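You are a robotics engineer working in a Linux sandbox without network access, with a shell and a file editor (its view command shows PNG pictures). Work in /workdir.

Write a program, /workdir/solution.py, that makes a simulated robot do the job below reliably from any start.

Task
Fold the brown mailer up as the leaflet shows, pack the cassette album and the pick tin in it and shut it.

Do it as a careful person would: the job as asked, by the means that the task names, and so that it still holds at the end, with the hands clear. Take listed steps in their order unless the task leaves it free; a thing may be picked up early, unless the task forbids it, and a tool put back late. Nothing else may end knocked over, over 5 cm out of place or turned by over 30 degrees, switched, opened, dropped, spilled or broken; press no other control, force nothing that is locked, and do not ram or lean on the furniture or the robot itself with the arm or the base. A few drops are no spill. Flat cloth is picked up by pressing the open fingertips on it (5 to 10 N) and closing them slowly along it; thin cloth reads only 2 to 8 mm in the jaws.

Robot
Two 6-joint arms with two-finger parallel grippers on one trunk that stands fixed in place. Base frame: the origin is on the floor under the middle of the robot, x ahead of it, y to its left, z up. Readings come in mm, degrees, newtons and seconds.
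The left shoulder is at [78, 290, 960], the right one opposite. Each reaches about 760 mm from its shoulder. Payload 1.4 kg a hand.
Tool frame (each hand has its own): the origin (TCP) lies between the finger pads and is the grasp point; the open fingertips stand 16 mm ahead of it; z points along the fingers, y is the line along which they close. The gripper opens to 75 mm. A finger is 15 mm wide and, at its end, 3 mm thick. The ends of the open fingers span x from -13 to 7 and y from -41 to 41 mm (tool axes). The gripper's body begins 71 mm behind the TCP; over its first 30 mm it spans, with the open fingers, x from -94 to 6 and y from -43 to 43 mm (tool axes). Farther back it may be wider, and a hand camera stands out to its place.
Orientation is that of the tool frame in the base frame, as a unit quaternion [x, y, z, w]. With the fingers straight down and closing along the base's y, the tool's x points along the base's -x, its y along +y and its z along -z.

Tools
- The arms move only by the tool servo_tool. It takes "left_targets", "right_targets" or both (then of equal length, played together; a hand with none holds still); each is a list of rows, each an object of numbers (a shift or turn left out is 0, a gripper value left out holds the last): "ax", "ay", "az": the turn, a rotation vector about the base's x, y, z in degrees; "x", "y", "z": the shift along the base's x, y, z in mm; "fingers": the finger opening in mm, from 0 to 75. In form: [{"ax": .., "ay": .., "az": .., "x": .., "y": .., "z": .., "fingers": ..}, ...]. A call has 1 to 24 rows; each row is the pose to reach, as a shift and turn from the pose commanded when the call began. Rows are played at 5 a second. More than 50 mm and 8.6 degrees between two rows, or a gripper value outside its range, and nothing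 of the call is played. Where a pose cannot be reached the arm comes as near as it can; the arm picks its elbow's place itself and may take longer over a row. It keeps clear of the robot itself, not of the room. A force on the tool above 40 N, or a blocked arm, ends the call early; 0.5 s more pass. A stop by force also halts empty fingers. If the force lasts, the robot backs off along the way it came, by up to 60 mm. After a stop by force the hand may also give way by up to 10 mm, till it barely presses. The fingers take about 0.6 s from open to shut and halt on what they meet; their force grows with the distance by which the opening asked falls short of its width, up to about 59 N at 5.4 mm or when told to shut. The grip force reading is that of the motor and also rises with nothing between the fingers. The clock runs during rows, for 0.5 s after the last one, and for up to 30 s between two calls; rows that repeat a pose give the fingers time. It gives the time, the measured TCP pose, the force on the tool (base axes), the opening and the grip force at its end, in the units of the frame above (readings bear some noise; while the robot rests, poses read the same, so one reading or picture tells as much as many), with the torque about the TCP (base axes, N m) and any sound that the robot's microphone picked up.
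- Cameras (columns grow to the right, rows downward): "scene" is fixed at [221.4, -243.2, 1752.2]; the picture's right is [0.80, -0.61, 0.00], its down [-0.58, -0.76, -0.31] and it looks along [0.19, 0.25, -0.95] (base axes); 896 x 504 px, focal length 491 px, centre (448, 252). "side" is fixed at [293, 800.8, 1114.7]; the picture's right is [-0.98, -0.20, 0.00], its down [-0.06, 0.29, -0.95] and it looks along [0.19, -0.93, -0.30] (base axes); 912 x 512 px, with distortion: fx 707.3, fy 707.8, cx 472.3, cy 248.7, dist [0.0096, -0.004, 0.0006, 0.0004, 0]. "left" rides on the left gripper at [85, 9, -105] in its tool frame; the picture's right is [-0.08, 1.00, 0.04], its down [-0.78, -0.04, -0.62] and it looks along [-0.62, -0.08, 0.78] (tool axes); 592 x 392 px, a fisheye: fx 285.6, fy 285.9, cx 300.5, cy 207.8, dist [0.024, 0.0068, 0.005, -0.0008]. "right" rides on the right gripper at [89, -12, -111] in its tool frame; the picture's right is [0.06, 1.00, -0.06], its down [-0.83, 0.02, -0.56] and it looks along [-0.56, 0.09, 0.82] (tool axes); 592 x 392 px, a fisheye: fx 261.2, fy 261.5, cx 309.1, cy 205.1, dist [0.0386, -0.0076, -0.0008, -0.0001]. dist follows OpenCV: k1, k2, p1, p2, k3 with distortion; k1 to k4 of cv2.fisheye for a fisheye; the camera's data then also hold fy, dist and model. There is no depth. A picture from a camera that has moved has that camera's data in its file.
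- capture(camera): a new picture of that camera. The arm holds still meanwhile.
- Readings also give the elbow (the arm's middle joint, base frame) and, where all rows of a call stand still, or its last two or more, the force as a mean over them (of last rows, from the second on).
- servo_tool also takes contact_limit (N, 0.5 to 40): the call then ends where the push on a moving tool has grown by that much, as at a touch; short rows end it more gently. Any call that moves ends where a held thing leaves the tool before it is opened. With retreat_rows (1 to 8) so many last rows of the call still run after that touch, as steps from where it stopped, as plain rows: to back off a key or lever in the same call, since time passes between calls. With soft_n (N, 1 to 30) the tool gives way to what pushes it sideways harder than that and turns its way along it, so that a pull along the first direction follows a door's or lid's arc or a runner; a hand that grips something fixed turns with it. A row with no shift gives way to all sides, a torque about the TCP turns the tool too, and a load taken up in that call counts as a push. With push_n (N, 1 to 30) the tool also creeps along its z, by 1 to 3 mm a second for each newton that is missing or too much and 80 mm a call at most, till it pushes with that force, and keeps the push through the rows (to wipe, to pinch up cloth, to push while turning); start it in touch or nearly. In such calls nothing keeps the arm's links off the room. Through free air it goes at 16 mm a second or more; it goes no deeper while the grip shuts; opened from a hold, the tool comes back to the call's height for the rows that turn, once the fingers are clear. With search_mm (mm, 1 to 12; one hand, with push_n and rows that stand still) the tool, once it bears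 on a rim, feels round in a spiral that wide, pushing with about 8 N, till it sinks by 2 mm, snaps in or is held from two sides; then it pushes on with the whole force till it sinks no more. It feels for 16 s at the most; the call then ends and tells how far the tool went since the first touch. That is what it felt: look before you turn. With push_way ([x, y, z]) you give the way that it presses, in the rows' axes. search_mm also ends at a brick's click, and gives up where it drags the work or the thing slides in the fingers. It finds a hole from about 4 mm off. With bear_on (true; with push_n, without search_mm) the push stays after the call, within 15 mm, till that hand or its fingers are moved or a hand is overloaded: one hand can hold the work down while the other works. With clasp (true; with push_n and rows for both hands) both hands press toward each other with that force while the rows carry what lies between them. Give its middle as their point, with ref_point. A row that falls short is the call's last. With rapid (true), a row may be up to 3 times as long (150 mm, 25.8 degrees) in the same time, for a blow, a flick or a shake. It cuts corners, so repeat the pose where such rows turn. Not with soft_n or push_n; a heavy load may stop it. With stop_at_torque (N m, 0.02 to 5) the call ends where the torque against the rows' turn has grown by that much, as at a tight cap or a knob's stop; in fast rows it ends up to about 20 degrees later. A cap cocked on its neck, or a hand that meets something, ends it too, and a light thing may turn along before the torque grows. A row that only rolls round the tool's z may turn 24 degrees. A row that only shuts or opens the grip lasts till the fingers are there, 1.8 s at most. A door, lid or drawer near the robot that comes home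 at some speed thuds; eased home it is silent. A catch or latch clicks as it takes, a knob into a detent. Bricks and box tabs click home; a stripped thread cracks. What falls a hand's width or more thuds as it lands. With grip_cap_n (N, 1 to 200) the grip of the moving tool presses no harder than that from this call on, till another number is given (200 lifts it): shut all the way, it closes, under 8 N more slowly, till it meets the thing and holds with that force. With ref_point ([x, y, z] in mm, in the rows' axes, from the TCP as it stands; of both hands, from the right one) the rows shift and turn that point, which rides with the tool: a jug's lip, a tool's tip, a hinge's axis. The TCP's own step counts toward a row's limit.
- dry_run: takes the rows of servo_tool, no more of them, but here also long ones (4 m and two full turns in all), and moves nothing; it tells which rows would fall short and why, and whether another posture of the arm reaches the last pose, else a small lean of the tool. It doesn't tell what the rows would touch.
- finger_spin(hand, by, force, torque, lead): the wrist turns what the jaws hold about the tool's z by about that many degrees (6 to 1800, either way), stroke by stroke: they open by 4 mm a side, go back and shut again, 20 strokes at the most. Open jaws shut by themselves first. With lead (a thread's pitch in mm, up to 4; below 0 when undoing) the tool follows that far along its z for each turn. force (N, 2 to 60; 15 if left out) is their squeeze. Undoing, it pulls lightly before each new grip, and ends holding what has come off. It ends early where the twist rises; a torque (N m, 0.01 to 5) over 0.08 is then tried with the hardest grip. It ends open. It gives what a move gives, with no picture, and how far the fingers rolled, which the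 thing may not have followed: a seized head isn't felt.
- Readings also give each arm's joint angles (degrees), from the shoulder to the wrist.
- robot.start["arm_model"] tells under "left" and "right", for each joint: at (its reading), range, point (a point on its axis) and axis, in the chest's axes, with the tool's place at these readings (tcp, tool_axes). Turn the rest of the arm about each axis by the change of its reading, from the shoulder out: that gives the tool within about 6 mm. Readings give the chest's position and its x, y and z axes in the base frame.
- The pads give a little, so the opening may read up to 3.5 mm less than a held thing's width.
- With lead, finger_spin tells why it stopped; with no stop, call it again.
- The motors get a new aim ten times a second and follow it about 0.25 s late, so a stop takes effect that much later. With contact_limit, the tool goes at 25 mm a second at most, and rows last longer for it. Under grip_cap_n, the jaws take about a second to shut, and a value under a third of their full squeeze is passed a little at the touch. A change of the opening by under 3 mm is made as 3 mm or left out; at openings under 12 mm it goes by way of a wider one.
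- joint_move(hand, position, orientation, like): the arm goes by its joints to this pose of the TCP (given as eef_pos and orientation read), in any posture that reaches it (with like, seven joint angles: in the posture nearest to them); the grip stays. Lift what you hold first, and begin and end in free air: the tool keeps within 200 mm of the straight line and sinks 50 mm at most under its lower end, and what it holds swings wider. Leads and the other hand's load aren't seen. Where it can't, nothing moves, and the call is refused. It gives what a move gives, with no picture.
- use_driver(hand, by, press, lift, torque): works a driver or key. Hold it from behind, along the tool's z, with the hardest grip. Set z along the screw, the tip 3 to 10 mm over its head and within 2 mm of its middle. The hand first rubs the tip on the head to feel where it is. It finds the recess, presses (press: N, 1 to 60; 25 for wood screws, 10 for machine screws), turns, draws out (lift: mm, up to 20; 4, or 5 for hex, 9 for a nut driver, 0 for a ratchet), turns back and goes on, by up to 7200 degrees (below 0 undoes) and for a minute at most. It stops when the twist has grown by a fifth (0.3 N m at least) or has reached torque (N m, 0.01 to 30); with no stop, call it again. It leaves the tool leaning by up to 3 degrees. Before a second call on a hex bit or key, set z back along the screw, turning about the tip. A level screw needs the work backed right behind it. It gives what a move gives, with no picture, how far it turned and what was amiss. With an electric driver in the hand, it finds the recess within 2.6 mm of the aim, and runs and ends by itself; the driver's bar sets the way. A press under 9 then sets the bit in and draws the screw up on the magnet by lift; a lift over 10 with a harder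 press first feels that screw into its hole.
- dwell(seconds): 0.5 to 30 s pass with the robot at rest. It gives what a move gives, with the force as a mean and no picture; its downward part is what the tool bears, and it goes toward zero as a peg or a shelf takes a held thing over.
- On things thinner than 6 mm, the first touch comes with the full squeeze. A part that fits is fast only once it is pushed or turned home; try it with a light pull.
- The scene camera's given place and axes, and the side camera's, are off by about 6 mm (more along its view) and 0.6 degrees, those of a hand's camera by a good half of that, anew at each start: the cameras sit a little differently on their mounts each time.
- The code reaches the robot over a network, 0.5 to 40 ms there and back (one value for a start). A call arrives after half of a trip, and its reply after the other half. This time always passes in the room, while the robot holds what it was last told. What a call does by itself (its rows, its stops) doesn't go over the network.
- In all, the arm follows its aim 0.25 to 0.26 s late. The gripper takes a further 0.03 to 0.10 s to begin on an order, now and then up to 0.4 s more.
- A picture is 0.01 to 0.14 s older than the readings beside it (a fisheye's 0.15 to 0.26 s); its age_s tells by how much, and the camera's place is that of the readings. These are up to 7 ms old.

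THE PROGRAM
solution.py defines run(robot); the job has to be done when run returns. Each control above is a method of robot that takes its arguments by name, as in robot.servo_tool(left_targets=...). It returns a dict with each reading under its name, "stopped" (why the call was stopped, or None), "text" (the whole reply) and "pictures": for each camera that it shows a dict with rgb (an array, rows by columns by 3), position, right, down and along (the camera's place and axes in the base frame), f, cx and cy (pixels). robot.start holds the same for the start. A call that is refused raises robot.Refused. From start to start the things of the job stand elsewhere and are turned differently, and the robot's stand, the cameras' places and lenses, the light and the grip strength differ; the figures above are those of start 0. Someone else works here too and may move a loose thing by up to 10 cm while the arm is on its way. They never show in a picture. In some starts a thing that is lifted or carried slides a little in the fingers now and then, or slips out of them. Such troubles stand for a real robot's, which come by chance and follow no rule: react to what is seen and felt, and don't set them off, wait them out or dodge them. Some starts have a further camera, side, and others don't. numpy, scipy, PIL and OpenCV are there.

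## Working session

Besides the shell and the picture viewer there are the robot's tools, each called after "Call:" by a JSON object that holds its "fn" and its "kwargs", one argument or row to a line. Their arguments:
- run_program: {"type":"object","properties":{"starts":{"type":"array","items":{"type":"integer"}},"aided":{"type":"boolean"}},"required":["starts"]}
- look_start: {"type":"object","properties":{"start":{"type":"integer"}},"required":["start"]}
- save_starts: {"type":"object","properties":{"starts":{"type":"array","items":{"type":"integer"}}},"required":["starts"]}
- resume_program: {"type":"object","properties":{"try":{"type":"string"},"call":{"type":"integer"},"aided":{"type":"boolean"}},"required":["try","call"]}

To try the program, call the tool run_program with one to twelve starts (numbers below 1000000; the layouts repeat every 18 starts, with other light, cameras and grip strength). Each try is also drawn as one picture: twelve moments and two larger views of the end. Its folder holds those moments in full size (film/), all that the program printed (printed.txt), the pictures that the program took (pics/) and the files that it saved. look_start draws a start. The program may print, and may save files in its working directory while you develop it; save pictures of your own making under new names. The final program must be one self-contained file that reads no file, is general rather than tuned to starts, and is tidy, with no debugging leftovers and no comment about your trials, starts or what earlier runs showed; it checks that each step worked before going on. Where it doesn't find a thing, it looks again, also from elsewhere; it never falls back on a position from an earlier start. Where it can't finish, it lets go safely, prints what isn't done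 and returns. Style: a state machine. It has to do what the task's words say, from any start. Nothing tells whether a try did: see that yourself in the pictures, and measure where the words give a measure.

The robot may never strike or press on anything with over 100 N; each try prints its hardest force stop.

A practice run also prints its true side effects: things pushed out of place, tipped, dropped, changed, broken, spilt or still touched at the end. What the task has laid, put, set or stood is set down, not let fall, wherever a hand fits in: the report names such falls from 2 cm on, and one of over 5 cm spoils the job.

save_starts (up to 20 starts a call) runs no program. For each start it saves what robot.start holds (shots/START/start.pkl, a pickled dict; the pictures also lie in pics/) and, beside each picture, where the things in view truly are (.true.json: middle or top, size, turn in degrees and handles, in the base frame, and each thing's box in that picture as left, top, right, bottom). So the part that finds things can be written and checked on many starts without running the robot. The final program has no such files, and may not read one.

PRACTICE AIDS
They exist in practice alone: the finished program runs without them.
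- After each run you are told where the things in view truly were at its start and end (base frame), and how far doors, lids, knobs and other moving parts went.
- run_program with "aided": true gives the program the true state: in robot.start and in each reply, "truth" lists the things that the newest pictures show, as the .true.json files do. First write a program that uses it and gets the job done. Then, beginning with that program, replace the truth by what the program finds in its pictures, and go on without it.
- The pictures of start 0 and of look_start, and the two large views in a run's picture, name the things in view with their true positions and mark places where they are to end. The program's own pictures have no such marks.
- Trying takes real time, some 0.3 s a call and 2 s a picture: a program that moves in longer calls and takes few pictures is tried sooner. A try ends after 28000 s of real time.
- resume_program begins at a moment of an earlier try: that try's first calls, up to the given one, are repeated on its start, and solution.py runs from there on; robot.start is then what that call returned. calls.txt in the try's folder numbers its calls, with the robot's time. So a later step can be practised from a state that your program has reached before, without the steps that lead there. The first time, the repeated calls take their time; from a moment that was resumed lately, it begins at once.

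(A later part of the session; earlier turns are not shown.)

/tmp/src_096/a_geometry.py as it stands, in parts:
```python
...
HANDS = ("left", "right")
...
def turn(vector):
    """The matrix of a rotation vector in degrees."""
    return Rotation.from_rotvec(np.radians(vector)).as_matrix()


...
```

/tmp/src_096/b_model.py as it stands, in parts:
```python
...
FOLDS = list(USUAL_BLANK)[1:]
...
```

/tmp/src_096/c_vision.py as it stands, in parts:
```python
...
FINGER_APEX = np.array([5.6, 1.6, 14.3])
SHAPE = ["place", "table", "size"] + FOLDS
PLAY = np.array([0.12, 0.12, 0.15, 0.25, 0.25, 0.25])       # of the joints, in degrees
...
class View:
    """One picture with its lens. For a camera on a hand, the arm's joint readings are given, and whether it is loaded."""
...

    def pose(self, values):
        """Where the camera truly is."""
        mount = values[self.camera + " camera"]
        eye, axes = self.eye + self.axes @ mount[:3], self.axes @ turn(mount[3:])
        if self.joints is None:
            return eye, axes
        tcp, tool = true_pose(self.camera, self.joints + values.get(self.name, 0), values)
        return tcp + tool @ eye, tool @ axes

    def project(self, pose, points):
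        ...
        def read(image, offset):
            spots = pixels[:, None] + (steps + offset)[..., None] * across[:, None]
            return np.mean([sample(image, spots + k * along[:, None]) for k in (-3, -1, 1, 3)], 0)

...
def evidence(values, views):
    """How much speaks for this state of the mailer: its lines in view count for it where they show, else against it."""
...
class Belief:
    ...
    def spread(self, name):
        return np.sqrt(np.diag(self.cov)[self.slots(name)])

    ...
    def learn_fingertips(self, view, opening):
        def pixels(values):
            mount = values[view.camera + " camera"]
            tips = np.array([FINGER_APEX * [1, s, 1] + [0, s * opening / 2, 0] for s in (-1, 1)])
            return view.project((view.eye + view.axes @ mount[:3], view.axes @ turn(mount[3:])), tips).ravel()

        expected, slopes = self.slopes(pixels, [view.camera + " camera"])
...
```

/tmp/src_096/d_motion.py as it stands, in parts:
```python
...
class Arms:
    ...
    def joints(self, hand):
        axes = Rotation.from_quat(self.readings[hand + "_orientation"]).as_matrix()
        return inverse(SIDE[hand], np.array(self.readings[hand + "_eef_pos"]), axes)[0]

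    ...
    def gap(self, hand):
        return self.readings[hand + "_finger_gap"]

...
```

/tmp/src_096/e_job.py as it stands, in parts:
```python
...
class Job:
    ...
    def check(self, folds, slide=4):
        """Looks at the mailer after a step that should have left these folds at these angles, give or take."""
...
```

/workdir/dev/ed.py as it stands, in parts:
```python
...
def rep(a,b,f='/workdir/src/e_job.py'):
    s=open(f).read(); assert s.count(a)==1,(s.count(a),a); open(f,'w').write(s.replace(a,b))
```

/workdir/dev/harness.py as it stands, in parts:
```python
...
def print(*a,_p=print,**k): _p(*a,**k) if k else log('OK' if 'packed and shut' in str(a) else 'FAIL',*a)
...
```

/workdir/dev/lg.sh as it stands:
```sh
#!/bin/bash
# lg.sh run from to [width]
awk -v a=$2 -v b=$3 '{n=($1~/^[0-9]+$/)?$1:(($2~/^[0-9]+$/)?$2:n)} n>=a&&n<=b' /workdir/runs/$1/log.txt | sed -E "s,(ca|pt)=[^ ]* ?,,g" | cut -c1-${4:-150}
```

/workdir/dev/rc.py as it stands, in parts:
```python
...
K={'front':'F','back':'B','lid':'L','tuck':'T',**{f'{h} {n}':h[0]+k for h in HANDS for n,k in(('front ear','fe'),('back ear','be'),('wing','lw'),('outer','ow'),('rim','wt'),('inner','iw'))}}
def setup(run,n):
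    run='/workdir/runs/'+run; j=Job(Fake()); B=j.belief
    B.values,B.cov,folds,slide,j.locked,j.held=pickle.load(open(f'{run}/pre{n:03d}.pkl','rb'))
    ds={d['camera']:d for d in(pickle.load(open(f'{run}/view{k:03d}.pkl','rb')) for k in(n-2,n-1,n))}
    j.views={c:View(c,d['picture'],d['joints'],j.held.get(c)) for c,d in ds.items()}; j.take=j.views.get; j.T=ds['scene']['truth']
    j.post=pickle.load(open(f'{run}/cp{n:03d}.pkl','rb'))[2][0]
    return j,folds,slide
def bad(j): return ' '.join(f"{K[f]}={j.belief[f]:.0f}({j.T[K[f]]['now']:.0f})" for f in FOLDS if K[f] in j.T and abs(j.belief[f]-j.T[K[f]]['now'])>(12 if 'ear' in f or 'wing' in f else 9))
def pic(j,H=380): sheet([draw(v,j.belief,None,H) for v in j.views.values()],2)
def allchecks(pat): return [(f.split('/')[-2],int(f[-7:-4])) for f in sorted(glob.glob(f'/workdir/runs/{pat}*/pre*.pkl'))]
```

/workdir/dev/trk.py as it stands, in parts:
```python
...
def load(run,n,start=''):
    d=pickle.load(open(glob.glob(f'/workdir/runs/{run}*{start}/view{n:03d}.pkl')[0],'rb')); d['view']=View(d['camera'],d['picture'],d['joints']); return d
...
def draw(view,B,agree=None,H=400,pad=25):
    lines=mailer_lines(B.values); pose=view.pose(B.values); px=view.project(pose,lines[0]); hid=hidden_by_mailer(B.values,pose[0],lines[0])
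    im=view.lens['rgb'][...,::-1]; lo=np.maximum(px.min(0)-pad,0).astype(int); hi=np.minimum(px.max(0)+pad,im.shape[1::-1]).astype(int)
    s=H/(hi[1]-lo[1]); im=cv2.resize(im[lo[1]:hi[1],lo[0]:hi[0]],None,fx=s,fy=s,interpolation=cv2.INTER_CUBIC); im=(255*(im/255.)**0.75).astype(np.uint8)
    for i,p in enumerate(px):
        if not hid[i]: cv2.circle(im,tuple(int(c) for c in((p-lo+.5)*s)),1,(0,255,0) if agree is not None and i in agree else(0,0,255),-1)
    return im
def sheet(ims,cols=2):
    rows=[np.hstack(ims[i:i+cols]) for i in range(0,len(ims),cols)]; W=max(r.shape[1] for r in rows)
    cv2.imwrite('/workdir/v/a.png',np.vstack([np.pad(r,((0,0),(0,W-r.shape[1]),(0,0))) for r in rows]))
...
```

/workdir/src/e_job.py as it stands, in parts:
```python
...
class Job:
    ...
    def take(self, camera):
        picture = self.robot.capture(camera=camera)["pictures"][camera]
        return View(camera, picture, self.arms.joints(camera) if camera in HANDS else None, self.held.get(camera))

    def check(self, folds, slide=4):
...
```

```bash
cd /workdir && dev/lg.sh 096_start30 335 430 170
```

```text
335 travel r(74 356 43) g72 e(-1 1 -2) F(0 0 1)  
336 THING tin (472 -347 744 220 0 55 39 15) fit 0.44 0.80 e(-1 4 0) tilt 0
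337 pick_up r(97 335 6) g72 e(1 -3 2) F(-2 0 0)  
339 pick_up r(100 335 17) g38 e(1 -1 2) F(0 0 -1)  
339 STATE PACK tin right t=700
340 travel r(4 -3 40) g38 e(-1 -3 1) F(0 0 0)  
341 set_down r(7 2 26) g38 e(2 2 2) F(-3 0 9)  
342 let_go r(9 2 28) g38 e(2 1 2) F(0 -1 2)  
344 let_go r(-36 4 94) g53 e(1 1 1) F(1 -1 -1)  
347 SEE 55 e(7 0 1)  |  |  1s
347 STATE FOLD_WING right t=713
348 travel r(3 202 111) g59 e(3 2 1) F(-1 0 0)  
349 travel l(-65 41 74) g36 e(-3 -1 -1) F(0 0 1)  
350 hold_front l(-59 42 34) g36 e(2 1 -1) F(0 0 1)  
352 hold_front l(-60 44 32) g2 e(1 2 -3) F(1 0 9)  bm=[405,-7,747]-95/0 
355 SEE 46 e(6 1 1)  | F:89 |  1s
356 travel r(90 153 134) g13 e(3 0 1) F(-2 0 0)  
357 fold_wing r(51 80 119) g66 e(-5 -3 1) F(-1 2 0)  rlw=98 L=0
358 fold_wing r(51 53 114) g16 e(0 2 -3) F(-1 3 0)  bm=[405,-6,747]-94/0 rlw=158 L=3
359 fold_wing r(51 142 147) g70 e(-3 0 0) F(0 0 -1)  B=91 rlw=84
362 SEE 33 e(7 1 1)  | rlw:86 L:2 |  3s
362 STATE FOLD_WING left t=743
363 let_go l(-60 43 33) g2 e(1 0 1) F(-2 0 3)  
365 let_go l(-56 78 78) g32 e(3 2 1) F(0 0 -1)  L=0
366 travel l(2 202 110) g60 e(2 2 0) F(-2 0 0)  
367 travel r(-68 42 73) g36 e(-7 0 -2) F(0 0 1)  
368 hold_front r(-61 45 34) g36 e(0 3 -1) F(0 0 1)  
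370 hold_front r(-63 44 33) g2 e(-2 3 -2) F(1 0 13)  
373 SEE 52 e(7 0 1)  | F:89 |  1s
374 travel l(87 153 133) g13 e(1 0 0) F(-2 -1 0)  
375 fold_wing l(53 80 119) g66 e(-2 -3 0) F(0 2 0)  bm=[405,-5,747]-94/0 llw=102
   !! 376 stopped in row 10 (left hand): the held thing left the tool; the commanded pose is now the
376 fold_wing l(58 56 118) g14 e(7 5 1) F(0 3 0)  bm=[410,-11,747]-98/0 llw=158 L=5
377 fold_wing l(54 142 147) g70 e(-1 0 -1) F(0 0 -1)  bm=[410,-10,747]-97/0 B=90 llw=82
380 SEE 34 e(5 0 1)  | llw:81 L:-1 |  3s
380 STATE BEND_TUCK left t=778
381 travel l(5 68 189) g52 e(-2 -1 -3) F(0 0 1)  bm=[409,-10,747]-97/0 L=-1 T=-1
382 bend_tuck l(44 46 206) g24 e(2 1 3) F(-2 1 0)  
FAIL While trying to fold the tuck flap: the left hand missed the tuck flap
383 STATE RECOVER t=790
384 let_go l(44 47 209) g0 e(1 1 3) F(0 0 -1)  
386 let_go l(39 75 248) g32 e(1 1 3) F(0 0 -1)  
387 let_go r(-61 42 34) g2 e(1 -1 1) F(-2 4 7)  bm=[409,-9,747]-97/0 
389 let_go r(-63 71 65) g32 e(-1 1 -2) F(1 -1 0)  
390 travel l(-1 200 111) g60 e(-1 0 1) F(0 0 1)  
391 travel r(-2 202 108) g60 e(-2 2 -2) F(-2 0 0)  
394 SEE 96 e(7 1 1)  | F:88 B:90 T:81 lfe:90 lbe:90 llw:87 low:90 lwt:80 liw:99 rfe:90 rbe:90 rlw:85 row:90 rwt:80 riw:99 |  3s
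394 STATE SHUT_LID left t=806
397 SEE 97 e(6 1 1)  |  |  1s
398 travel l(66 -1 209) g69 e(2 -1 3) F(-3 1 0)  
399 shut_lid l(27 -2 162) g29 e(0 -2 18) F(-4 5 27)  bm=[409,-9,748]-97/1 L=13 T=2
   !! 400 stopped in row 10 (left hand): the force on the tool passed its limit at 46 N (the reading
400 shut_lid l(0 -6 149) g30 e(27 -6 74) F(-2 1 4)  bm=[419,-15,747]-98/0 lwt=95 rwt=94 llw=84 riw=86 rlw=85 L=33
FAIL While trying to shut the lid: a move was stopped: stopped in row 10 (left hand): the force on the tool passed its limit at 46 N (the readings are from after the stop
400 STATE RECOVER t=821
401 let_go l(-1 -6 149) g30 e(0 0 0) F(-1 0 7)  
403 let_go l(-22 29 172) g42 e(-8 5 -8) F(1 0 -1)  bm=[398,7,747]-94/0 lwt=94 liw=86 llw=82 rlw=84 L=22 T=-3
404 let_go r(-4 204 108) g60 e(0 0 0) F(-1 -1 0)  
406 let_go r(-9 228 146) g72 e(2 1 -1) F(0 0 -1)  bm=[397,7,747]-94/0 B=91 L=23
407 travel l(-20 201 101) g60 e(-20 1 -9) F(-1 0 3)  bm=[382,61,747]-111/0 F=90 B=90 llw=53 rlw=83 T=-4
408 travel r(-2 199 108) g60 e(-2 -1 -2) F(0 0 0)  
411 VIS 64 e(4 0 1) L:88/23 T:83/-4 llw:88/53 lwt:80/94 liw:99/86 | F:89 B:91 L:88 T:83 lfe:90 lbe:90 llw:88 low:90 lwt:80 liw:99 rfe:90 rbe:90 rlw:84 row:90 rwt:80 riw:9
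411 STATE PRESS_LID left t=836
412 travel l(-48 4 81) g66 e(4 4 -1) F(0 1 2)  bm=[332,-27,747]-103/0 llw=82 L=22
413 press_home l(-60 3 56) g66 e(-6 3 -3) F(0 3 6)  bm=[329,-38,747]-103/0 llw=83 L=31
414 press_home l(-53 2 66) g66 e(2 2 -1) F(-1 0 -1)  bm=[323,-42,747]-100/0 llw=82 L=18
415 unpin l(-47 3 126) g66 e(6 1 0) F(1 -1 -1)  bm=[322,-42,747]-100/0 L=16
416 travel l(2 201 110) g60 e(2 1 0) F(-2 -1 0)  B=91
420 VIS 52 e(4 0 0) L:90/16 T:96/-4 lwt:80/94 rwt:80/94 riw:99/86 | L:90 T:96 |  14s
420 STATE DONE t=857
421 travel l(-2 200 109) g60 e(-2 0 -1) F(2 0 0)  
422 travel l(-109 446 187) g73 e(2 1 1) F(-1 -1 0)  
423 travel r(1 201 111) g60 e(1 1 1) F(1 0 0)  
424 travel r(28 382 187) g73 e(-2 0 1) F(-1 0 -1)  
OK The mailer is folded, packed and shut.
END bm=[322,-42,747]-100/0 lwt=94 low=90 liw=86 lbe=90 lfe=90 rfe=90 F=90 row=90 B=91 rwt=94 llw=82 riw=86 rbe=90 rlw=83 L=16 T=-4
```

```bash
cd /workdir && cat dev/vw.py; ls runs/096_start19 | head -20; ls runs/096_start19/film; python3 - <<'P'
from dev.rc import *
j,f,s=setup('096_start19',352); print(j.check(f,s),bad(j)); print({k:np.round(j.belief[k],1) for k in ('lid','tuck','right wing','left wing','back','size','place')}); pic(j)
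P
```

```text
import sys,glob,pickle,cv2,numpy as np
# vw.py run cols H n[:l,t,r,b]...
ims=[]; H=int(sys.argv[3]); cols=int(sys.argv[2])
for a in sys.argv[4:]:
    run=sys.argv[1]
    if '/' in a: run,a=a.split('/')
    n,_,c=a.partition(':'); d=pickle.load(open(glob.glob(f'/workdir/runs/{run}/view{int(n):03d}.pkl')[0],'rb')); im=d['picture']['rgb'][...,::-1]
    if c: c=list(map(int,c.split(','))); im=im[c[1]:c[3],c[0]:c[2]]
    im=cv2.resize(im,(int(im.shape[1]*H/im.shape[0]),H),interpolation=cv2.INTER_AREA if H<im.shape[0] else cv2.INTER_CUBIC); im=(255*(im/255.)**0.75).astype(np.uint8)
    cv2.putText(im,f"{n} {d['camera']}",(4,16),0,0.5,(0,255,255),1); ims.append(im)
rows=[np.hstack(ims[i:i+cols]) for i in range(0,len(ims),cols)]; W=max(r.shape[1] for r in rows)
cv2.imwrite('/workdir/v/a.png',np.vstack([np.pad(r,((0,0),(0,W-r.shape[1]),(0,0))) for r in rows]))
calls.txt
cp000.pkl
cp001.pkl
cp003.pkl
cp006.pkl
cp009.pkl
cp012.pkl
cp015.pkl
cp017.pkl
cp018.pkl
cp019.pkl
cp023.pkl
cp024.pkl
cp027.pkl
cp028.pkl
cp030.pkl
cp032.pkl
cp033.pkl
cp034.pkl
cp035.pkl
00_0s.png
01_44s.png
02_108s.png
03_169s.png
04_244s.png
05_350s.png
06_468s.png
07_524s.png
08_594s.png
09_711s.png
10_791s.png
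11_867s.png
62.501434 
{'lid': np.float64(-26.0), 'tuck': np.float64(-3.3), 'right wing': np.float64(20.2), 'left wing': np.float64(-2.0), 'back': np.float64(89.8), 'size': array([91.1, 58.8, 61.4]), 'place': array([420.6, -16.9,  -1.8])}
```

View /workdir/v/a.png

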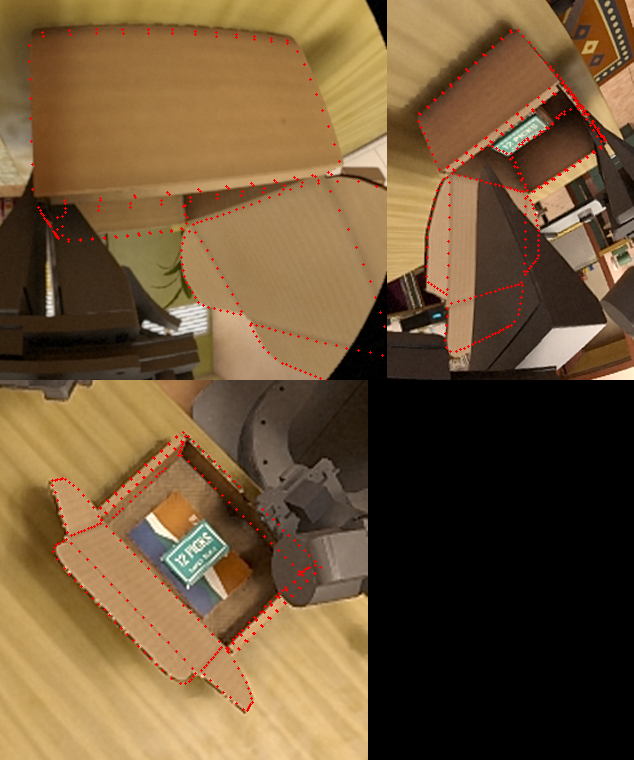

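```bash
cd /workdir && dev/lg.sh 096_start19 60 160 170 | grep -v ' hook r' 
```

```text
60 travel r(177 135 19) g37 e(1 4 -1) F(-1 0 1)  
61 take_wing r(174 100 17) g37 e(-2 -2 -2) F(1 1 -1)  rlw=19
63 lift_lid r(103 104 105) g2 e(2 2 -8) F(1 0 -1)  bm=[447,-114,750]-91/0 B=53 rlw=40 L=5
64 lift_lid r(151 98 76) g2 e(0 -4 0) F(-2 0 -1)  bm=[451,-112,750]-88/0 lfe=1 B=33 low=1 L=-2
65 unpin l(-6 56 60) g65 e(7 -2 0) F(0 0 -1)  bm=[451,-111,751]-89/1 B=30 L=1
66 travel l(6 202 109) g59 e(6 2 -1) F(2 -1 0)  rlw=39
67 drag r(150 98 75) g2 e(-1 -4 -1) F(1 0 -1)  bm=[423,-22,752]-90/1 B=28 rlw=38 L=2
70 SEE 96 e(1 1 0)  | B:29 rlw:38 |  3s
71 let_go r(154 100 78) g2 e(2 -4 2) F(-3 1 1)  bm=[426,-19,753]-90/2 lfe=2 low=2
73 let_go r(131 129 90) g46 e(2 -1 -1) F(1 0 -1)  bm=[421,-15,750]-91/0 lfe=1 B=26 low=1 rlw=21 L=1
76 SEE 93 e(1 1 0)  | rlw:18 B:23 L:0 |  4s
76 STATE FOLD_BACK t=148
77 travel l(-50 -16 15) g4 e(-3 -1 0) F(0 1 1)  B=23
78 pin l(-46 -15 2) g3 e(1 0 -1) F(-3 0 15)  bm=[423,-15,750]-91/0 B=22 L=0
79 travel r(141 129 9) g2 e(4 -3 1) F(-2 0 1)  
80 fold_back r(130 67 6) g2 e(-6 4 -2) F(2 2 -2)  bm=[422,-12,750]-89/0 B=23 low=0 rlw=24
82 fold_back r(26 63 35) g2 e(21 0 -4) F(8 0 2)  bm=[419,-7,750]-89/0 F=1 rbe=-10 B=140 rlw=28 L=-26
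83 fold_back r(81 143 103) g2 e(1 1 0) F(-2 -1 1)  bm=[420,-7,750]-89/0 rbe=-1 B=74 lbe=-1 L=-25
84 unpin l(-48 -10 34) g4 e(1 0 2) F(1 -3 -1)  
87 VIS 51 e(1 0 0) L:2/-25 rlw:18/28 | B:78 L:2 lbe:-1 rbe:-1 |  4s
87 STATE RAISE_FRONT t=176
88 travel l(-119 29 69) g60 e(1 -1 2) F(0 -1 -1)  
90 travel r(46 162 162) g2 e(-4 0 -1) F(2 0 0)  
91 raise_front r(75 40 166) g2 e(3 0 3) F(-3 1 0)  
92 raise_front r(168 41 124) g2 e(2 1 2) F(-2 1 0)  bm=[420,-7,751]-89/1 B=66 L=-26
93 raise_front l(-89 32 52) g60 e(-2 2 -2) F(0 0 1)  L=-27
94 raise_front l(-88 33 51) g20 e(-2 3 -3) F(0 0 1)  
96 raise_front r(51 162 164) g2 e(2 0 1) F(3 -2 0) l(-83 31 55) g0 e(1 1 -1) F(0 0 -2)  bm=[420,-7,750]-89/0
97 raise_front l(-45 32 36) g0 e(2 2 0) F(-2 1 0)  
98 raise_front l(-79 31 32) g0 e(-2 1 -1) F(1 -2 -1)  
99 raise_front l(-95 30 68) g34 e(0 0 0) F(0 -1 -1)  
102 VIS 58 e(1 1 0) B:48/66 rlw:17/28 | F:2 B:48 |  5s
102 STATE FOLD_BACK t=215
103 travel l(-48 -15 15) g2 e(-1 0 0) F(0 1 1)  
104 pin l(-47 -13 1) g1 e(0 2 -2) F(-4 -1 18)  bm=[421,-7,750]-89/0
105 travel r(125 135 38) g2 e(4 2 1) F(-3 -1 1)  
106 fold_back r(115 62 35) g2 e(-6 -1 -2) F(1 1 0)  B=60 rlw=44
108 fold_back r(10 57 43) g2 e(4 -5 3) F(2 0 6)  bm=[422,-6,750]-88/0 rbe=-26 B=146 rlw=28 L=-6
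109 fold_back r(81 142 102) g2 e(1 0 -1) F(-3 0 1)  rbe=-11 B=81 L=-19
110 unpin l(-45 -11 30) g2 e(2 2 0) F(0 -2 0)  lbe=-11
113 VIS 63 e(0 1 0) rlw:16/28 | B:77 L:-13 lbe:-8 rbe:-2 |  4s
113 STATE RAISE_FRONT t=244
114 travel l(-118 33 64) g60 e(1 3 -3) F(0 -1 0)  
116 travel r(75 159 159) g2 e(-4 -2 -2) F(2 0 0)  
117 raise_front r(102 40 159) g2 e(1 0 2) F(-2 2 0)  
118 raise_front r(189 41 103) g2 e(3 1 3) F(-3 2 0)  bm=[428,-6,768]-88/18 rbe=-8 B=70 lbe=-8 L=-23
119 raise_front l(-90 31 53) g60 e(-4 1 -1) F(0 0 1)  
120 raise_front l(-88 30 52) g20 e(-2 0 -2) F(0 0 1)  
122 raise_front r(82 163 162) g2 e(3 1 1) F(2 0 0) l(-82 30 60) g4 e(3 0 5) F(-1 -1 0)  bm=[431,-6,768]-88/18 F=15 rbe=-7
123 raise_front l(-30 24 41) g4 e(16 -6 5) F(3 0 12)  bm=[447,-13,750]-87/0 F=100 rbe=-8
124 raise_front l(-76 26 37) g3 e(0 -4 3) F(1 -1 2)  bm=[422,-13,750]-90/0 F=61 L=-24
125 raise_front l(-93 27 72) g34 e(1 -3 3) F(1 -1 -1)  F=54
128 VIS 85 e(2 2 0) rlw:17/28 | F:54 B:66 |  2s
128 STATE FOLD_FRONT t=282
129 travel r(36 26 14) g2 e(-1 1 -1) F(0 0 1)  
130 pin r(32 27 2) g2 e(-5 2 -1) F(-2 3 21)  bm=[423,-13,750]-90/0
131 travel l(-85 39 40) g34 e(0 2 0) F(0 0 1)  
132 sweep l(-51 39 60) g34 e(-2 2 -2) F(-2 0 2) r(30 27 1) g2 e(-7 2 -2) F(-1 4 22)  F=84
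133 sweep l(-22 41 44) g26 e(-1 4 -6) F(-4 2 3) r(30 27 1) g2 e(-7 2 -2) F(0 4 21)  F=129
   !! 134 stopped in row 4 (right hand): the force on the tool passed its limit at 40 N (the reading
134 sweep l(-15 40 38) g20 e(-6 3 6) F(-2 0 4) r(35 26 4) g2 e(-2 1 1) F(1 4 10)  bm=[426,-13,750]-90/0 rfe=-10 F=139 lfe=-10
FAIL While trying to fold up the front wall: a move was stopped: stopped in row 4 (right hand): the force on the tool passed its limit at 40 N (the readings are from afte
134 STATE RECOVER t=298
135 let_go l(-15 40 38) g20 e(0 0 0) F(-3 1 4)  rfe=-9 lfe=-9
137 let_go l(-45 67 62) g32 e(-4 1 -4) F(1 -1 -1)  bm=[428,-11,750]-92/0 rfe=-1 F=86 lfe=-1
138 let_go r(36 25 5) g2 e(0 0 0) F(1 2 7)  
140 let_go r(29 54 37) g14 e(-5 3 -5) F(2 -1 -1)  bm=[430,-10,750]-93/0 F=82
141 travel l(0 202 109) g61 e(0 2 -1) F(-2 0 0)  F=77 B=72 L=-23
142 travel r(-4 203 105) g60 e(-4 3 -5) F(0 0 -1)  
145 SEE 91 e(2 2 0)  | F:65 B:71 L:-22 T:-3 lbe:-8 rbe:-8 rlw:25 |  7s
145 STATE FOLD_FRONT t=315
146 travel r(34 24 13) g2 e(-3 -1 -2) F(0 0 0)  
147 pin r(32 28 2) g2 e(-4 3 -1) F(-2 3 22)  
148 travel l(-74 41 50) g33 e(3 4 1) F(-1 1 4)  F=91
149 sweep l(-51 37 59) g33 e(-1 0 -3) F(-1 0 1) r(29 27 1) g2 e(-7 2 -2) F(-1 3 21)  F=86
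150 sweep l(-25 39 44) g26 e(-4 2 -6) F(-3 1 3) r(30 27 1) g2 e(-7 2 -2) F(-1 2 20)  F=127
151 sweep l(-11 37 31) g20 e(-1 0 -2) F(-10 7 13) r(32 29 1) g2 e(-5 4 -2) F(0 3 21)  bm=[434,-11,750]-94/0 rfe=-33 F=148 lfe=-33
152 sweep l(-56 27 63) g35 e(-2 -10 2) F(0 1 -2) r(33 29 1) g2 e(-3 4 -2) F(-2 4 21)  rfe=-15 F=86 lfe=-15
153 fold_front l(-90 29 109) g35 e(-4 -8 0) F(0 0 -1)  
154 unpin r(38 26 84) g2 e(4 -2 3) F(0 1 -1)  
157 SEE 64 e(2 1 0)  | F:84 lfe:-13 rfe:-15 |  3s
157 STATE FOLD_BACK_EAR left t=350
158 travel l(-2 196 108) g60 e(-2 -4 -2) F(-2 0 0)  
159 travel r(-67 40 72) g36 e(-1 0 -1) F(0 0 1)  
160 hold_front r(-62 41 34) g36 e(1 2 0) F(0 0 1)  
```

```bash
cd /workdir && for d in runs/09[1-6]_start*; do echo -n "$(basename $d) "; grep -A1 -E '^[0-9]+ fold_back' $d/log.txt | grep -E '^[0-9]+ fold_back' | sed -n 2,3p | sed -E 's/ fold_back//; s/(bm|ca|pt|[lr][a-z][a-z]|F|T)=[^ ]* ?//g; s/ g[0-9]+//' | tr '\n' '|' ; python3 - <<P
import pickle,glob
f=sorted(glob.glob('$d/cp*.pkl'))[-1]
v=pickle.load(open(f,'rb'))[2][0]; print(v['size'].round(0))
P
done 2>&1 | cut -c1-190
```

```text
091_start1 78 r(27 65 36) e(22 3 -4) F(7 0 2)  B=139 L=-21|79 r(79 143 99) e(0 1 -5) F(-1 -1 -1)  B=74 |[91. 59. 61.]
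091_start11 113 r(11 61 42) e(3 -3 5) F(2 0 5)  B=141 L=4 |114 r(79 144 98) e(3 0 0) F(-1 0 0)  B=79 L=1|[93. 56. 55.]
091_start4 100 r(16 74 39) e(11 2 -1) F(5 2 5)  B=142 L=1|101 r(81 155 100) e(3 3 -3) F(-3 -1 0)  B=79|[101.  58.  61.]
091_start6 113 r(14 65 40) e(7 1 0) F(3 2 6)  B=142 L=1|114 r(81 146 101) e(1 2 -1) F(-3 0 1)  B=79 |[93. 59. 60.]
091_start7 79 r(13 72 40) e(9 0 0) F(4 1 5)  B=143 L=1|80 r(77 152 97) e(-1 0 -5) F(-1 0 0)  B=80|[101.  56.  61.]
091_start9 102 r(13 70 42) e(10 0 1) F(5 0 5)  B=142 |103 r(79 153 103) e(0 3 -2) F(1 0 0)  B=79 |[99. 58. 62.]
092_start10 [99. 53. 58.]
092_start14 [103.  60.  60.]
092_start17 [94. 61. 62.]
092_start4 [102.  57.  61.]
092_start5 [98. 65. 56.]
092_start8 [99. 56. 60.]
093_start10 120 r(11 70 38) e(8 0 0) F(3 1 4)  B=140 L=1|121 r(77 153 97) e(3 2 -3) F(-3 -1 1)  B=78 |[100.  54.  58.]
093_start14 83 r(10 72 42) e(3 -1 3) F(2 1 7)  B=144 L=6|84 r(84 156 102) e(3 2 0) F(-3 0 0)  B=80 L=1|[102.  60.  60.]
093_start17 83 r(16 66 39) e(9 1 -1) F(5 1 6)  B=144 L=0|84 r(83 147 103) e(0 2 -1) F(-3 -1 0)  B=80|[94. 62. 62.]
093_start4 99 r(15 74 38) e(11 2 -1) F(5 1 6)  B=143 L=0|100 r(81 153 103) e(2 1 0) F(-2 0 2)  B=80|[101.  58.  61.]
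093_start5 100 r(27 67 37) e(10 -1 0) F(6 1 4)  B=141 L=1 |101 r(86 149 98) e(1 0 0) F(-4 -1 0)  B=78 |[97. 65. 55.]
093_start8 111 r(6 70 42) e(2 -1 3) F(3 1 6)  B=144 L=6|112 r(78 154 102) e(1 3 0) F(-2 0 0)  B=80 L=1|[99. 56. 60.]
094_start5 [97. 65. 55.]
095_start5 [97. 65. 55.]
096_start18 101 r(13 68 39) e(8 -1 0) F(3 1 6)  B=142 L=1|102 r(80 149 98) e(3 0 -3) F(-3 -1 0)  B=79|[98. 57. 59.]
096_start19 82 r(26 63 35) e(21 0 -4) F(8 0 2)  B=140 L=-26|83 r(81 143 103) e(1 1 0) F(-2 -1 1)  B=74 L=-25|[91. 59. 61.]
096_start20 110 r(15 68 40) e(5 0 3) F(3 0 5)  B=141 L=1|111 r(78 148 96) e(-1 1 -2) F(-1 0 -2)  B=79 |[96. 59. 56.]
096_start21 82 r(20 74 38) e(13 2 1) F(4 1 4)  B=140 L=0 |83 r(78 154 98) e(2 2 -1) F(-1 0 0)  B=78 |[100.  56.  56.]
096_start24 [88. 63. 57.]
096_start25 82 r(13 70 40) e(10 -1 1) F(4 1 5)  B=141 |83 r(77 152 99) e(0 1 -3) F(-1 0 -1)  B=79 |[100.  56.  60.]
096_start27 84 r(13 69 39) e(10 -1 -1) F(5 1 5)  B=143 L=-1|85 r(83 151 99) e(4 1 -4) F(-3 0 0)  B=79 |[99. 58. 62.]
096_start29 83 r(18 64 37) e(11 0 0) F(4 1 5)  B=142 L=1|84 r(77 144 98) e(1 0 0) F(1 0 0)  B=79 |[93. 56. 55.]
096_start30 103 r(16 63 41) e(10 -2 1) F(5 0 4)  B=142 |104 r(83 144 106) e(1 -1 1) F(-2 0 1)  B=78 |[94. 60. 62.]
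096_start31 111 r(9 71 40) e(4 -2 2) F(3 1 7)  B=144 L=4|112 r(77 154 97) e(1 2 -3) F(-2 -2 1)  B=81 L=1|[102.  56.  58.]
096_start33 82 r(18 67 38) e(11 0 -1) F(5 2 6)  B=144 L=-6|83 r(81 149 100) e(0 2 -3) F(0 0 0)  B=79 |[96. 60. 60.]
096_start34 103 r(14 68 40) e(4 -1 1) F(3 1 7)  B=143 L=4|104 r(83 152 100) e(0 3 -3) F(-3 0 1)  B=80 L=1|[98. 62. 60.]
```

```bash
cd /workdir && python3 - <<'P'
from dev.rc import *
for n in (347,355,362,373,380,394,397,411,420):
    j,f,s=setup('096_start30',n); print(n,{k:round(float(j.post[k][0])) for k in ('lid','tuck','right wing','left wing')},j.T['L']['now'],j.T['T']['now'])
ims=[]
for n in (362,420):
    j,f,s=setup('096_start30',n); j.belief.values=j.post; ims+=[draw(v,j.belief,None,330) for v in j.views.values()]
sheet(ims,3)
P
grep -c side runs/096_start19/calls.txt; ls runs/096_start19/pics | head -5; ls runs/096_start31/pics | head -5; ls runs/096_start24/pics | head -5
```

```text
347 {'lid': -2, 'tuck': 82, 'right wing': 24, 'left wing': -1} -1.1 -0.0
355 {'lid': -1, 'tuck': 82, 'right wing': 23, 'left wing': 0} -1.1 -0.0
362 {'lid': 2, 'tuck': 81, 'right wing': 86, 'left wing': 0} 2.7 -0.0
373 {'lid': 2, 'tuck': 80, 'right wing': 84, 'left wing': 0} -0.2 -0.0
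380 {'lid': -1, 'tuck': 78, 'right wing': 84, 'left wing': 81} 4.8 -0.0
394 {'lid': -1, 'tuck': 81, 'right wing': 85, 'left wing': 87} -1.3 -1.4
397 {'lid': -1, 'tuck': 81, 'right wing': 85, 'left wing': 87} -1.3 -1.4
411 {'lid': 88, 'tuck': 83, 'right wing': 84, 'left wing': 88} 22.8 -3.7
420 {'lid': 90, 'tuck': 96, 'right wing': 90, 'left wing': 88} 16.5 -3.6
0
000_left.json
000_left.png
000_right.json
000_right.png
000_scene.json
000_left.json
000_left.png
000_right.json
000_right.png
000_scene.json
000_left.json
000_left.png
000_right.json
000_right.png
000_scene.json
```

View /workdir/v/a.png

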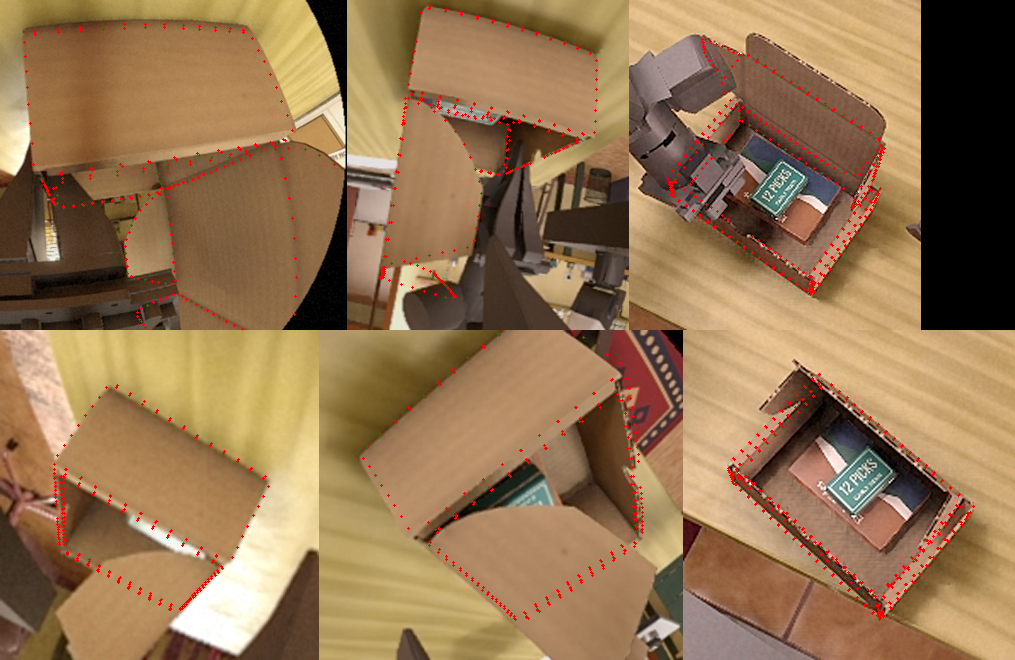

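```bash
cd /workdir && python3 - <<'P'
from dev.rc import *
import collections
last={}
for run,n in allchecks('09[36]'):
    v=pickle.load(open(f'/workdir/runs/{run}/cp{n:03d}.pkl','rb')); T=v[3]; v=v[2][0]
    b=' '.join(f"{K[f]}={v[f][0]:.0f}({T[K[f]]['now']:.0f}{'' if T[K[f]]['n']>n-3 else '?'})" for f in FOLDS if K[f] in T and abs(v[f][0]-T[K[f]]['now'])>(15 if 'ear' in f or 'wing' in f else 10) and (T[K[f]]['n']>n-3 or f in('tuck','lid')))
    if b: print(run[:3],run[9:],n,b,end=' | ')
P
```

```text
093 17 57 rlw=71(25) | 093 5 419 rwt=80(94) riw=99(85) | 093 8 362 rlw=47(32) | 096 19 87 L=2(-25) | 096 19 102 B=48(66) L=1(-27?) | 096 19 359 L=-9(2?) | 096 19 366 L=-9(3?) | 096 19 373 L=-9(2?) | 096 19 380 L=-9(3?) | 096 19 387 L=-9(2?) | 096 30 322 T=83(-0?) | 096 30 347 T=82(-0?) | 096 30 355 T=82(-0?) | 096 30 362 T=81(-0?) | 096 30 373 T=80(-0?) | 096 30 380 T=78(-0?) | 096 30 394 T=81(-1?) | 096 30 397 T=81(-1?) | 096 30 411 L=88(23) T=83(-4) llw=88(53) lwt=80(94) liw=99(86) | 096 30 420 L=90(16) T=96(-4) lwt=80(94) rwt=80(94) riw=99(86) | 096 31 371 rlw=63(87) | 
```

```bash
cd /workdir; dev/lg.sh 096_start30 308 323 170; python3 - <<'P'
from dev.rc import *
ims=[]
for n in (322,394):
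    j,f,s=setup('096_start30',n); print(f, j.belief['lid'], j.belief['tuck'], j.belief.spread('lid'), j.belief.spread('tuck')); j.belief.values=dict(j.post); j.belief.values['tuck']=np.zeros(1)
    vs=list(j.views.values())
    print(n,[ (t,[round(float(evidence({**j.post,'tuck':np.array([t*1.])},[v]))) for v in vs]) for t in (-8,-4,0,4,20,40,60,80)])
    ims+=[draw(v,j.belief,None,330) for v in j.views.values()]
sheet(ims,3)
P
```

```text
309 pick_up r(116 350 19) g38 e(3 0 2) F(1 0 -2)  
309 STATE PACK tin right t=644
   !! 310 stopped in row 6 (right hand): the held thing left the tool; the commanded pose is now the
310 travel r(88 310 142) g0 e(83 310 103) F(0 1 -1)  
FAIL While trying to pack the tin: a move was stopped: stopped in row 6 (right hand): the held thing left the tool; the commanded pose is now the measured one
310 STATE RECOVER t=647
311 let_go l(3 203 112) g61 e(-1 0 0) F(0 0 0)  
313 let_go l(-6 226 149) g73 e(0 1 0) F(0 0 -1)  
315 let_go r(88 311 141) g0 e(0 1 0) F(1 0 1)  
317 let_go r(63 303 179) g32 e(0 -1 1) F(1 0 0)  
318 travel l(-2 199 109) g60 e(-2 -1 -1) F(0 0 0)  
319 travel r(-2 200 108) g60 e(-2 0 -2) F(0 0 1)  
322 SEE 88 e(7 0 1)  | F:86 B:90 T:83 lfe:90 lbe:90 low:90 lwt:80 liw:99 rfe:90 rbe:90 rlw:24 row:90 rwt:80 riw:99 |  5s
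322 STATE FIND_THINGS t=662
323 travel l(-150 415 189) g75 e(0 2 3) F(-1 0 -1)  
{'front': (np.float64(88.48188656848069), 4), 'back': (np.float64(89.89232986705737), 4), 'lid': (np.float64(-2.3694553478370013), 4), 'tuck': (np.float64(-1.6967396269254362), 4), 'left front ear': (np.float64(89.5), 4), 'left back ear': (np.float64(89.5), 4), 'left wing': (np.float64(-1.513209830543482), 4), 'left outer': (np.float64(89.6), 4), 'left rim': (np.float64(80.0), 4), 'left inner': (np.float64(99.0), 4), 'right front ear': (np.float64(89.5), 4), 'right back ear': (np.float64(89.5), 4), 'right wing': (np.float64(23.52595443630767), 4), 'right outer': (np.float64(89.6), 4), 'right rim': (np.float64(80.0), 4), 'right inner': (np.float64(99.0), 4)} -2.3694553478370013 -1.6967396269254362 [0.4] [0.7]
322 [(-8, [29, 19, 34]), (-4, [28, 19, 39]), (0, [28, 19, 36]), (4, [28, 19, 29]), (20, [30, 19, 22]), (40, [29, 19, 23]), (60, [33, 23, 21]), (80, [35, 27, 27])]
{'front': (np.float64(89.18769790634087), 4), 'back': (np.float64(90.36715089201476), 4), 'lid': (np.float64(-1.2747820104237957), 4), 'tuck': (np.float64(78.45535741473945), 4), 'left front ear': (np.float64(89.5), 4), 'left back ear': (np.float64(89.5), 4), 'left wing': (np.float64(80.66660852583146), 4), 'left outer': (np.float64(89.6), 4), 'left rim': (np.float64(80.0), 4), 'left inner': (np.float64(99.0), 4), 'right front ear': (np.float64(89.5), 4), 'right back ear': (np.float64(89.5), 4), 'right wing': (np.float64(83.84198549168322), 4), 'right outer': (np.float64(89.6), 4), 'right rim': (np.float64(80.0), 4), 'right inner': (np.float64(99.0), 4)} -1.2747820104237957 78.45535741473945 [0.6] [1.5]
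394 [(-8, [32, 23, 36]), (-4, [31, 22, 37]), (0, [30, 22, 32]), (4, [30, 22, 23]), (20, [31, 23, 25]), (40, [31, 23, 24]), (60, [35, 27, 25]), (80, [36, 29, 30])]
```

View /workdir/v/a.png

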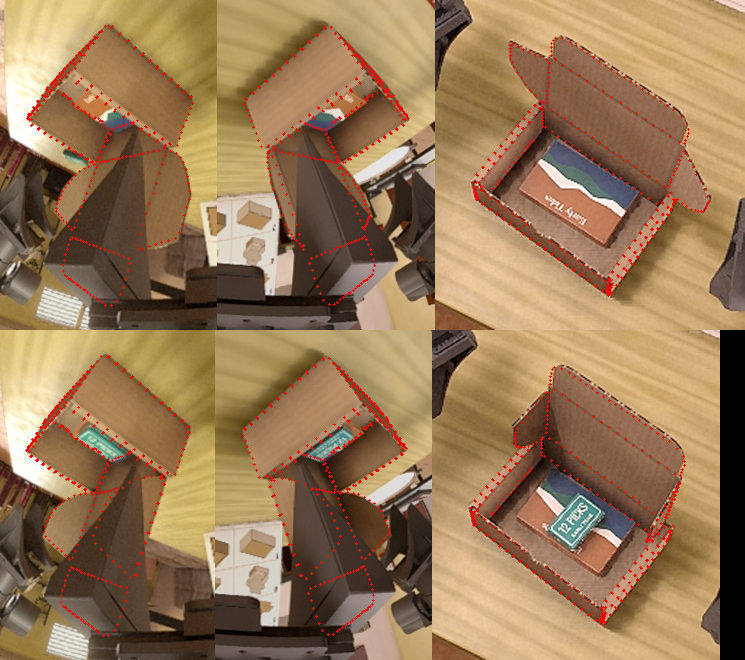

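```bash
cd /workdir && grep -n "def hand_balls" -A16 src/a_geometry.py; python3 - <<'P'
from dev.rc import *
ims=[]
for run,n in (('096_start30',320),('096_start30',321),('096_start30',353),('096_start31',369),('096_start31',370),('096_start30',324)):
    import os
    f=f'/workdir/runs/{run}/view{n:03d}.pkl'
    if not os.path.exists(f): continue
    d=pickle.load(open(f,'rb')); v=View(d['camera'],d['picture'],d['joints']); o=d['arms'][d['camera']][1]
    im=np.ascontiguousarray((255*(d['picture']['rgb'][...,::-1]/255.)**0.7).astype(np.uint8))
    m=d['values'][d['camera']+' camera']; pose=(v.eye+v.axes@m[:3],v.axes@turn(m[3:]))
    for s in(-1,1):
        pts=np.array([(6,0,16),(6,3,16),(-13,0,16),(20,0,-55),(20,26,-55),(-20,26,-55),(-20,0,-55)],float); pts[:,1]=s*(pts[:,1]+o/2)
        px=v.project(pose,pts); cv2.polylines(im,[cv2.convexHull(px.astype(np.int32))],True,(0,255,0),1)
        for p in px: cv2.circle(im,tuple(map(int,p)),2,(0,0,255),-1)
    cv2.putText(im,f"{d['camera']} {o:.0f}",(4,16),0,0.5,(0,255,255),1); ims.append(im[120:])
ims+=[ims[0]*0]*(len(ims)%2)
cv2.imwrite('v/a.png',np.vstack([np.hstack(ims[i:i+2]) for i in range(0,len(ims),2)]))
P
```

```text
153:def hand_balls(hand, readings, opening, values, load=0):
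154-    """Middles and radii of balls that fill the fingers, the hand with its camera, the wrist, and a load so long."""
155-    tcp, axes = true_pose(hand, readings, values)
156-    read, _, points, spins = forward(SIDE[hand], readings)
157-    balls = np.array([(x, s * (opening / 2 + y), z, r) for x, y, z, r in FINGER_BALLS for s in (-1, 1)] + BODY_BALLS
158-                     + [(s * load / 4, 0, 15 + load / 12, load / 3) for s in (-1, 1) if load])
159-    wrist = tcp - read + [points[3], points[4], points[4] + 70 * spins[4], 0.75 * points[3] + 0.25 * points[2]]
160-    return np.vstack([tcp + balls[:, :3] @ axes.T, wrist]), np.append(balls[:, 3], [42, 38, 38, 40])
161-
162-
163-def room_between(middles, radii, others, other_radii=0):
164-    return (cdist(middles, others) - radii[:, None] - other_radii).min()
```

View /workdir/v/a.png

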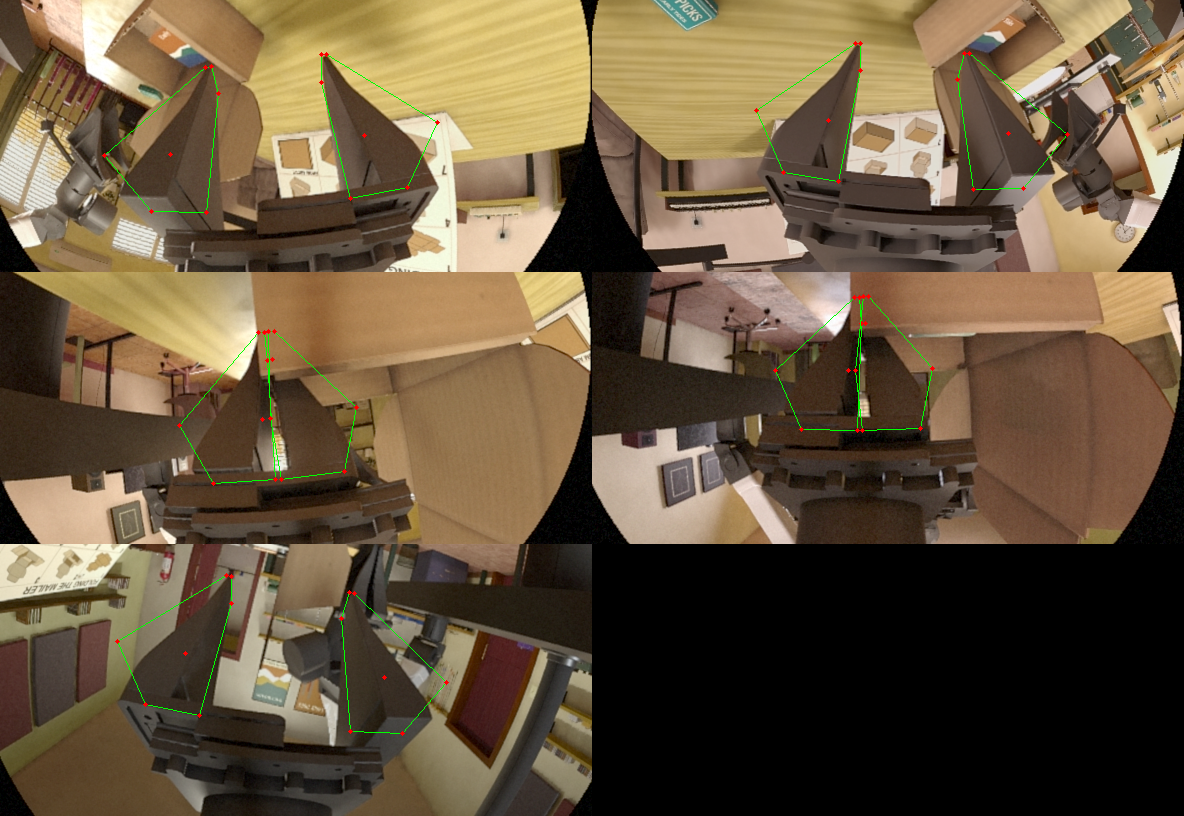

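```bash
cd /workdir && cat dev/ed.py && python3 - <<'P'
from dev.ed import *
rep('''    def pose(self, values):
        """Where the camera truly is."""
        mount = values[self.camera + " camera"]
        eye, axes = self.eye + self.axes @ mount[:3], self.axes @ turn(mount[3:])
''','''    def mounted(self, values):
        """Where the camera truly sits on its mount."""
        mount = values[self.camera + " camera"]
        return self.eye + self.axes @ mount[:3], self.axes @ turn(mount[3:])

    def hide_hand(self, values, opening):
        """Leaves the camera's own hand out of the picture."""
        for corners in (PALM, *((FINGER + [0, opening / 2, 0]) * [1, s, 1] for s in (-1, 1))):
            cv2.fillConvexPoly(self.lit, cv2.convexHull(self.project(self.mounted(values), corners).astype(np.int32)), 0)

    def pose(self, values):
        """Where the camera truly is in the room."""
        eye, axes = self.mounted(values)
''','c_vision.py')
rep('''            mount = values[view.camera + " camera"]
            tips = np.array([FINGER_APEX * [1, s, 1] + [0, s * opening / 2, 0] for s in (-1, 1)])
            return view.project((view.eye + view.axes @ mount[:3], view.axes @ turn(mount[3:])), tips).ravel()
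''','''            tips = np.array([(FINGER_APEX + [0, opening / 2, 0]) * [1, s, 1] for s in (-1, 1)])
            return view.project(view.mounted(values), tips).ravel()
''','c_vision.py')
rep('''SHAPE = [''','''FINGER = np.array([(6, 0, 15), (6, 3, 15), (-13, 0, 15), (6, 0, -58), (6, 28, -58), (-35, 0, -66), (-35, 28, -66)])
PALM = np.array([(x, y, z) for x in (-94, -10) for y in (-50, 0, 50) for z in (-62, -150)])
SHAPE = [''','c_vision.py')
rep('''        return View(camera, picture, self.arms.joints(camera) if camera in HANDS else None, self.held.get(camera))
''','''        if camera not in HANDS:
            return View(camera, picture)
        view = View(camera, picture, self.arms.joints(camera), self.held[camera])
        view.hide_hand(self.belief.values, self.arms.gap(camera))
        return view
''')
P
python3 - <<'P'
s=open('/workdir/dev/rc.py').read()
s=s.replace("    j.post=","    for h in HANDS: j.views[h].hide_hand(B.values,ds[h]['arms'][h][1])\n    j.ds=ds\n    j.post=")
open('/workdir/dev/rc.py','w').write(s)
P
head -12 dev/trk.py; dev/build.sh 'j.run()'; python3 - <<'P'
from dev.rc import *
ims=[]
for run,n in (('096_start30',322),('096_start31',371)):
    j,f,s=setup(run,n)
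    for h in HANDS:
        v=j.views[h]; im=np.ascontiguousarray((255*(v.lens['rgb'][...,::-1]/255.)**0.7).astype(np.uint8))
        v.lit[:]=1; v.hide_hand(j.belief.values,j.ds[h]['arms'][h][1])
        cv2.drawContours(im,cv2.findContours((v.lit<0.5).astype(np.uint8),1,1)[0],-1,(0,255,0),1); ims.append(im[120:])
cv2.imwrite('v/a.png',np.vstack([np.hstack(ims[i:i+2]) for i in range(0,len(ims),2)]))
P
```

```text
import re
def sub(name,new,f='/workdir/src/e_job.py'):
    """replace (or delete, or append) a method"""
    s=open(f).read()
    m=re.search(r'    def '+name+r'\(.*?(?=\n    def |\n    # ---|\n\n[A-Za-z#]|\Z)',s,re.S)
    if not m: s=s.rstrip('\n')+'\n\n'+new.strip('\n')+'\n'
    elif new: s=s[:m.start()]+new.strip('\n')+'\n'+s[m.end():]
    else: s=s[:m.start()]+s[m.end()+1:]
    open(f,'w').write(s)
def rep(a,b,f='/workdir/src/e_job.py'):
    s=open(f).read(); assert s.count(a)==1,(s.count(a),a); open(f,'w').write(s.replace(a,b))
"""offline tracker tests: from dev.trk import *"""
from dev.clr import *
import time
TR={'F':'F','B':'B','L':'L','T':'T','lfe':'lfe','lbe':'lbe','rfe':'rfe','rbe':'rbe','lw':'llw','rw':'rlw','lo':'low','ro':'row','lr':'lwt','rr':'rwt','li':'liw','ri':'riw'}
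def load(run,n,start=''):
    d=pickle.load(open(glob.glob(f'/workdir/runs/{run}*{start}/view{n:03d}.pkl')[0],'rb')); d['view']=View(d['camera'],d['picture'],d['joints']); return d
def jobat(d):
    j=Job(Fake()); j.belief.values=copy.deepcopy(d['values']); j.belief.cov=d['cov'].copy(); return j
def show(j,d):
    B=j.belief; T=d['truth']; m=T['bm']
    return f"err{B['place']-[*m['centre'][:2],m['yaw']+90]} "+' '.join(f"{k}={B[n]:.0f}~{B.spread(n)[0]:.0f}({T[TR[k]]['now']:.0f})" for k,n in AB.items() if B.spread(n)[0]>0 and TR[k] in T)
def draw(view,B,agree=None,H=400,pad=25):Traceback (most recent call last):
  File "<stdin>", line 2, in <module>
  File "/workdir/dev/ed.py", line 11, in rep
    s=open(f).read(); assert s.count(a)==1,(s.count(a),a); open(f,'w').write(s.replace(a,b))
      ~~~~^^^
FileNotFoundError: [Errno 2] No such file or directory: 'c_vision.py'
Traceback (most recent call last):
  File "<stdin>", line 4, in <module>
  File "/workdir/dev/rc.py", line 11, in setup
    for h in HANDS: j.views[h].hide_hand(B.values,ds[h]['arms'][h][1])
                    ^^^^^^^^^^^^^^^^^^^^
AttributeError: 'View' object has no attribute 'hide_hand'
```

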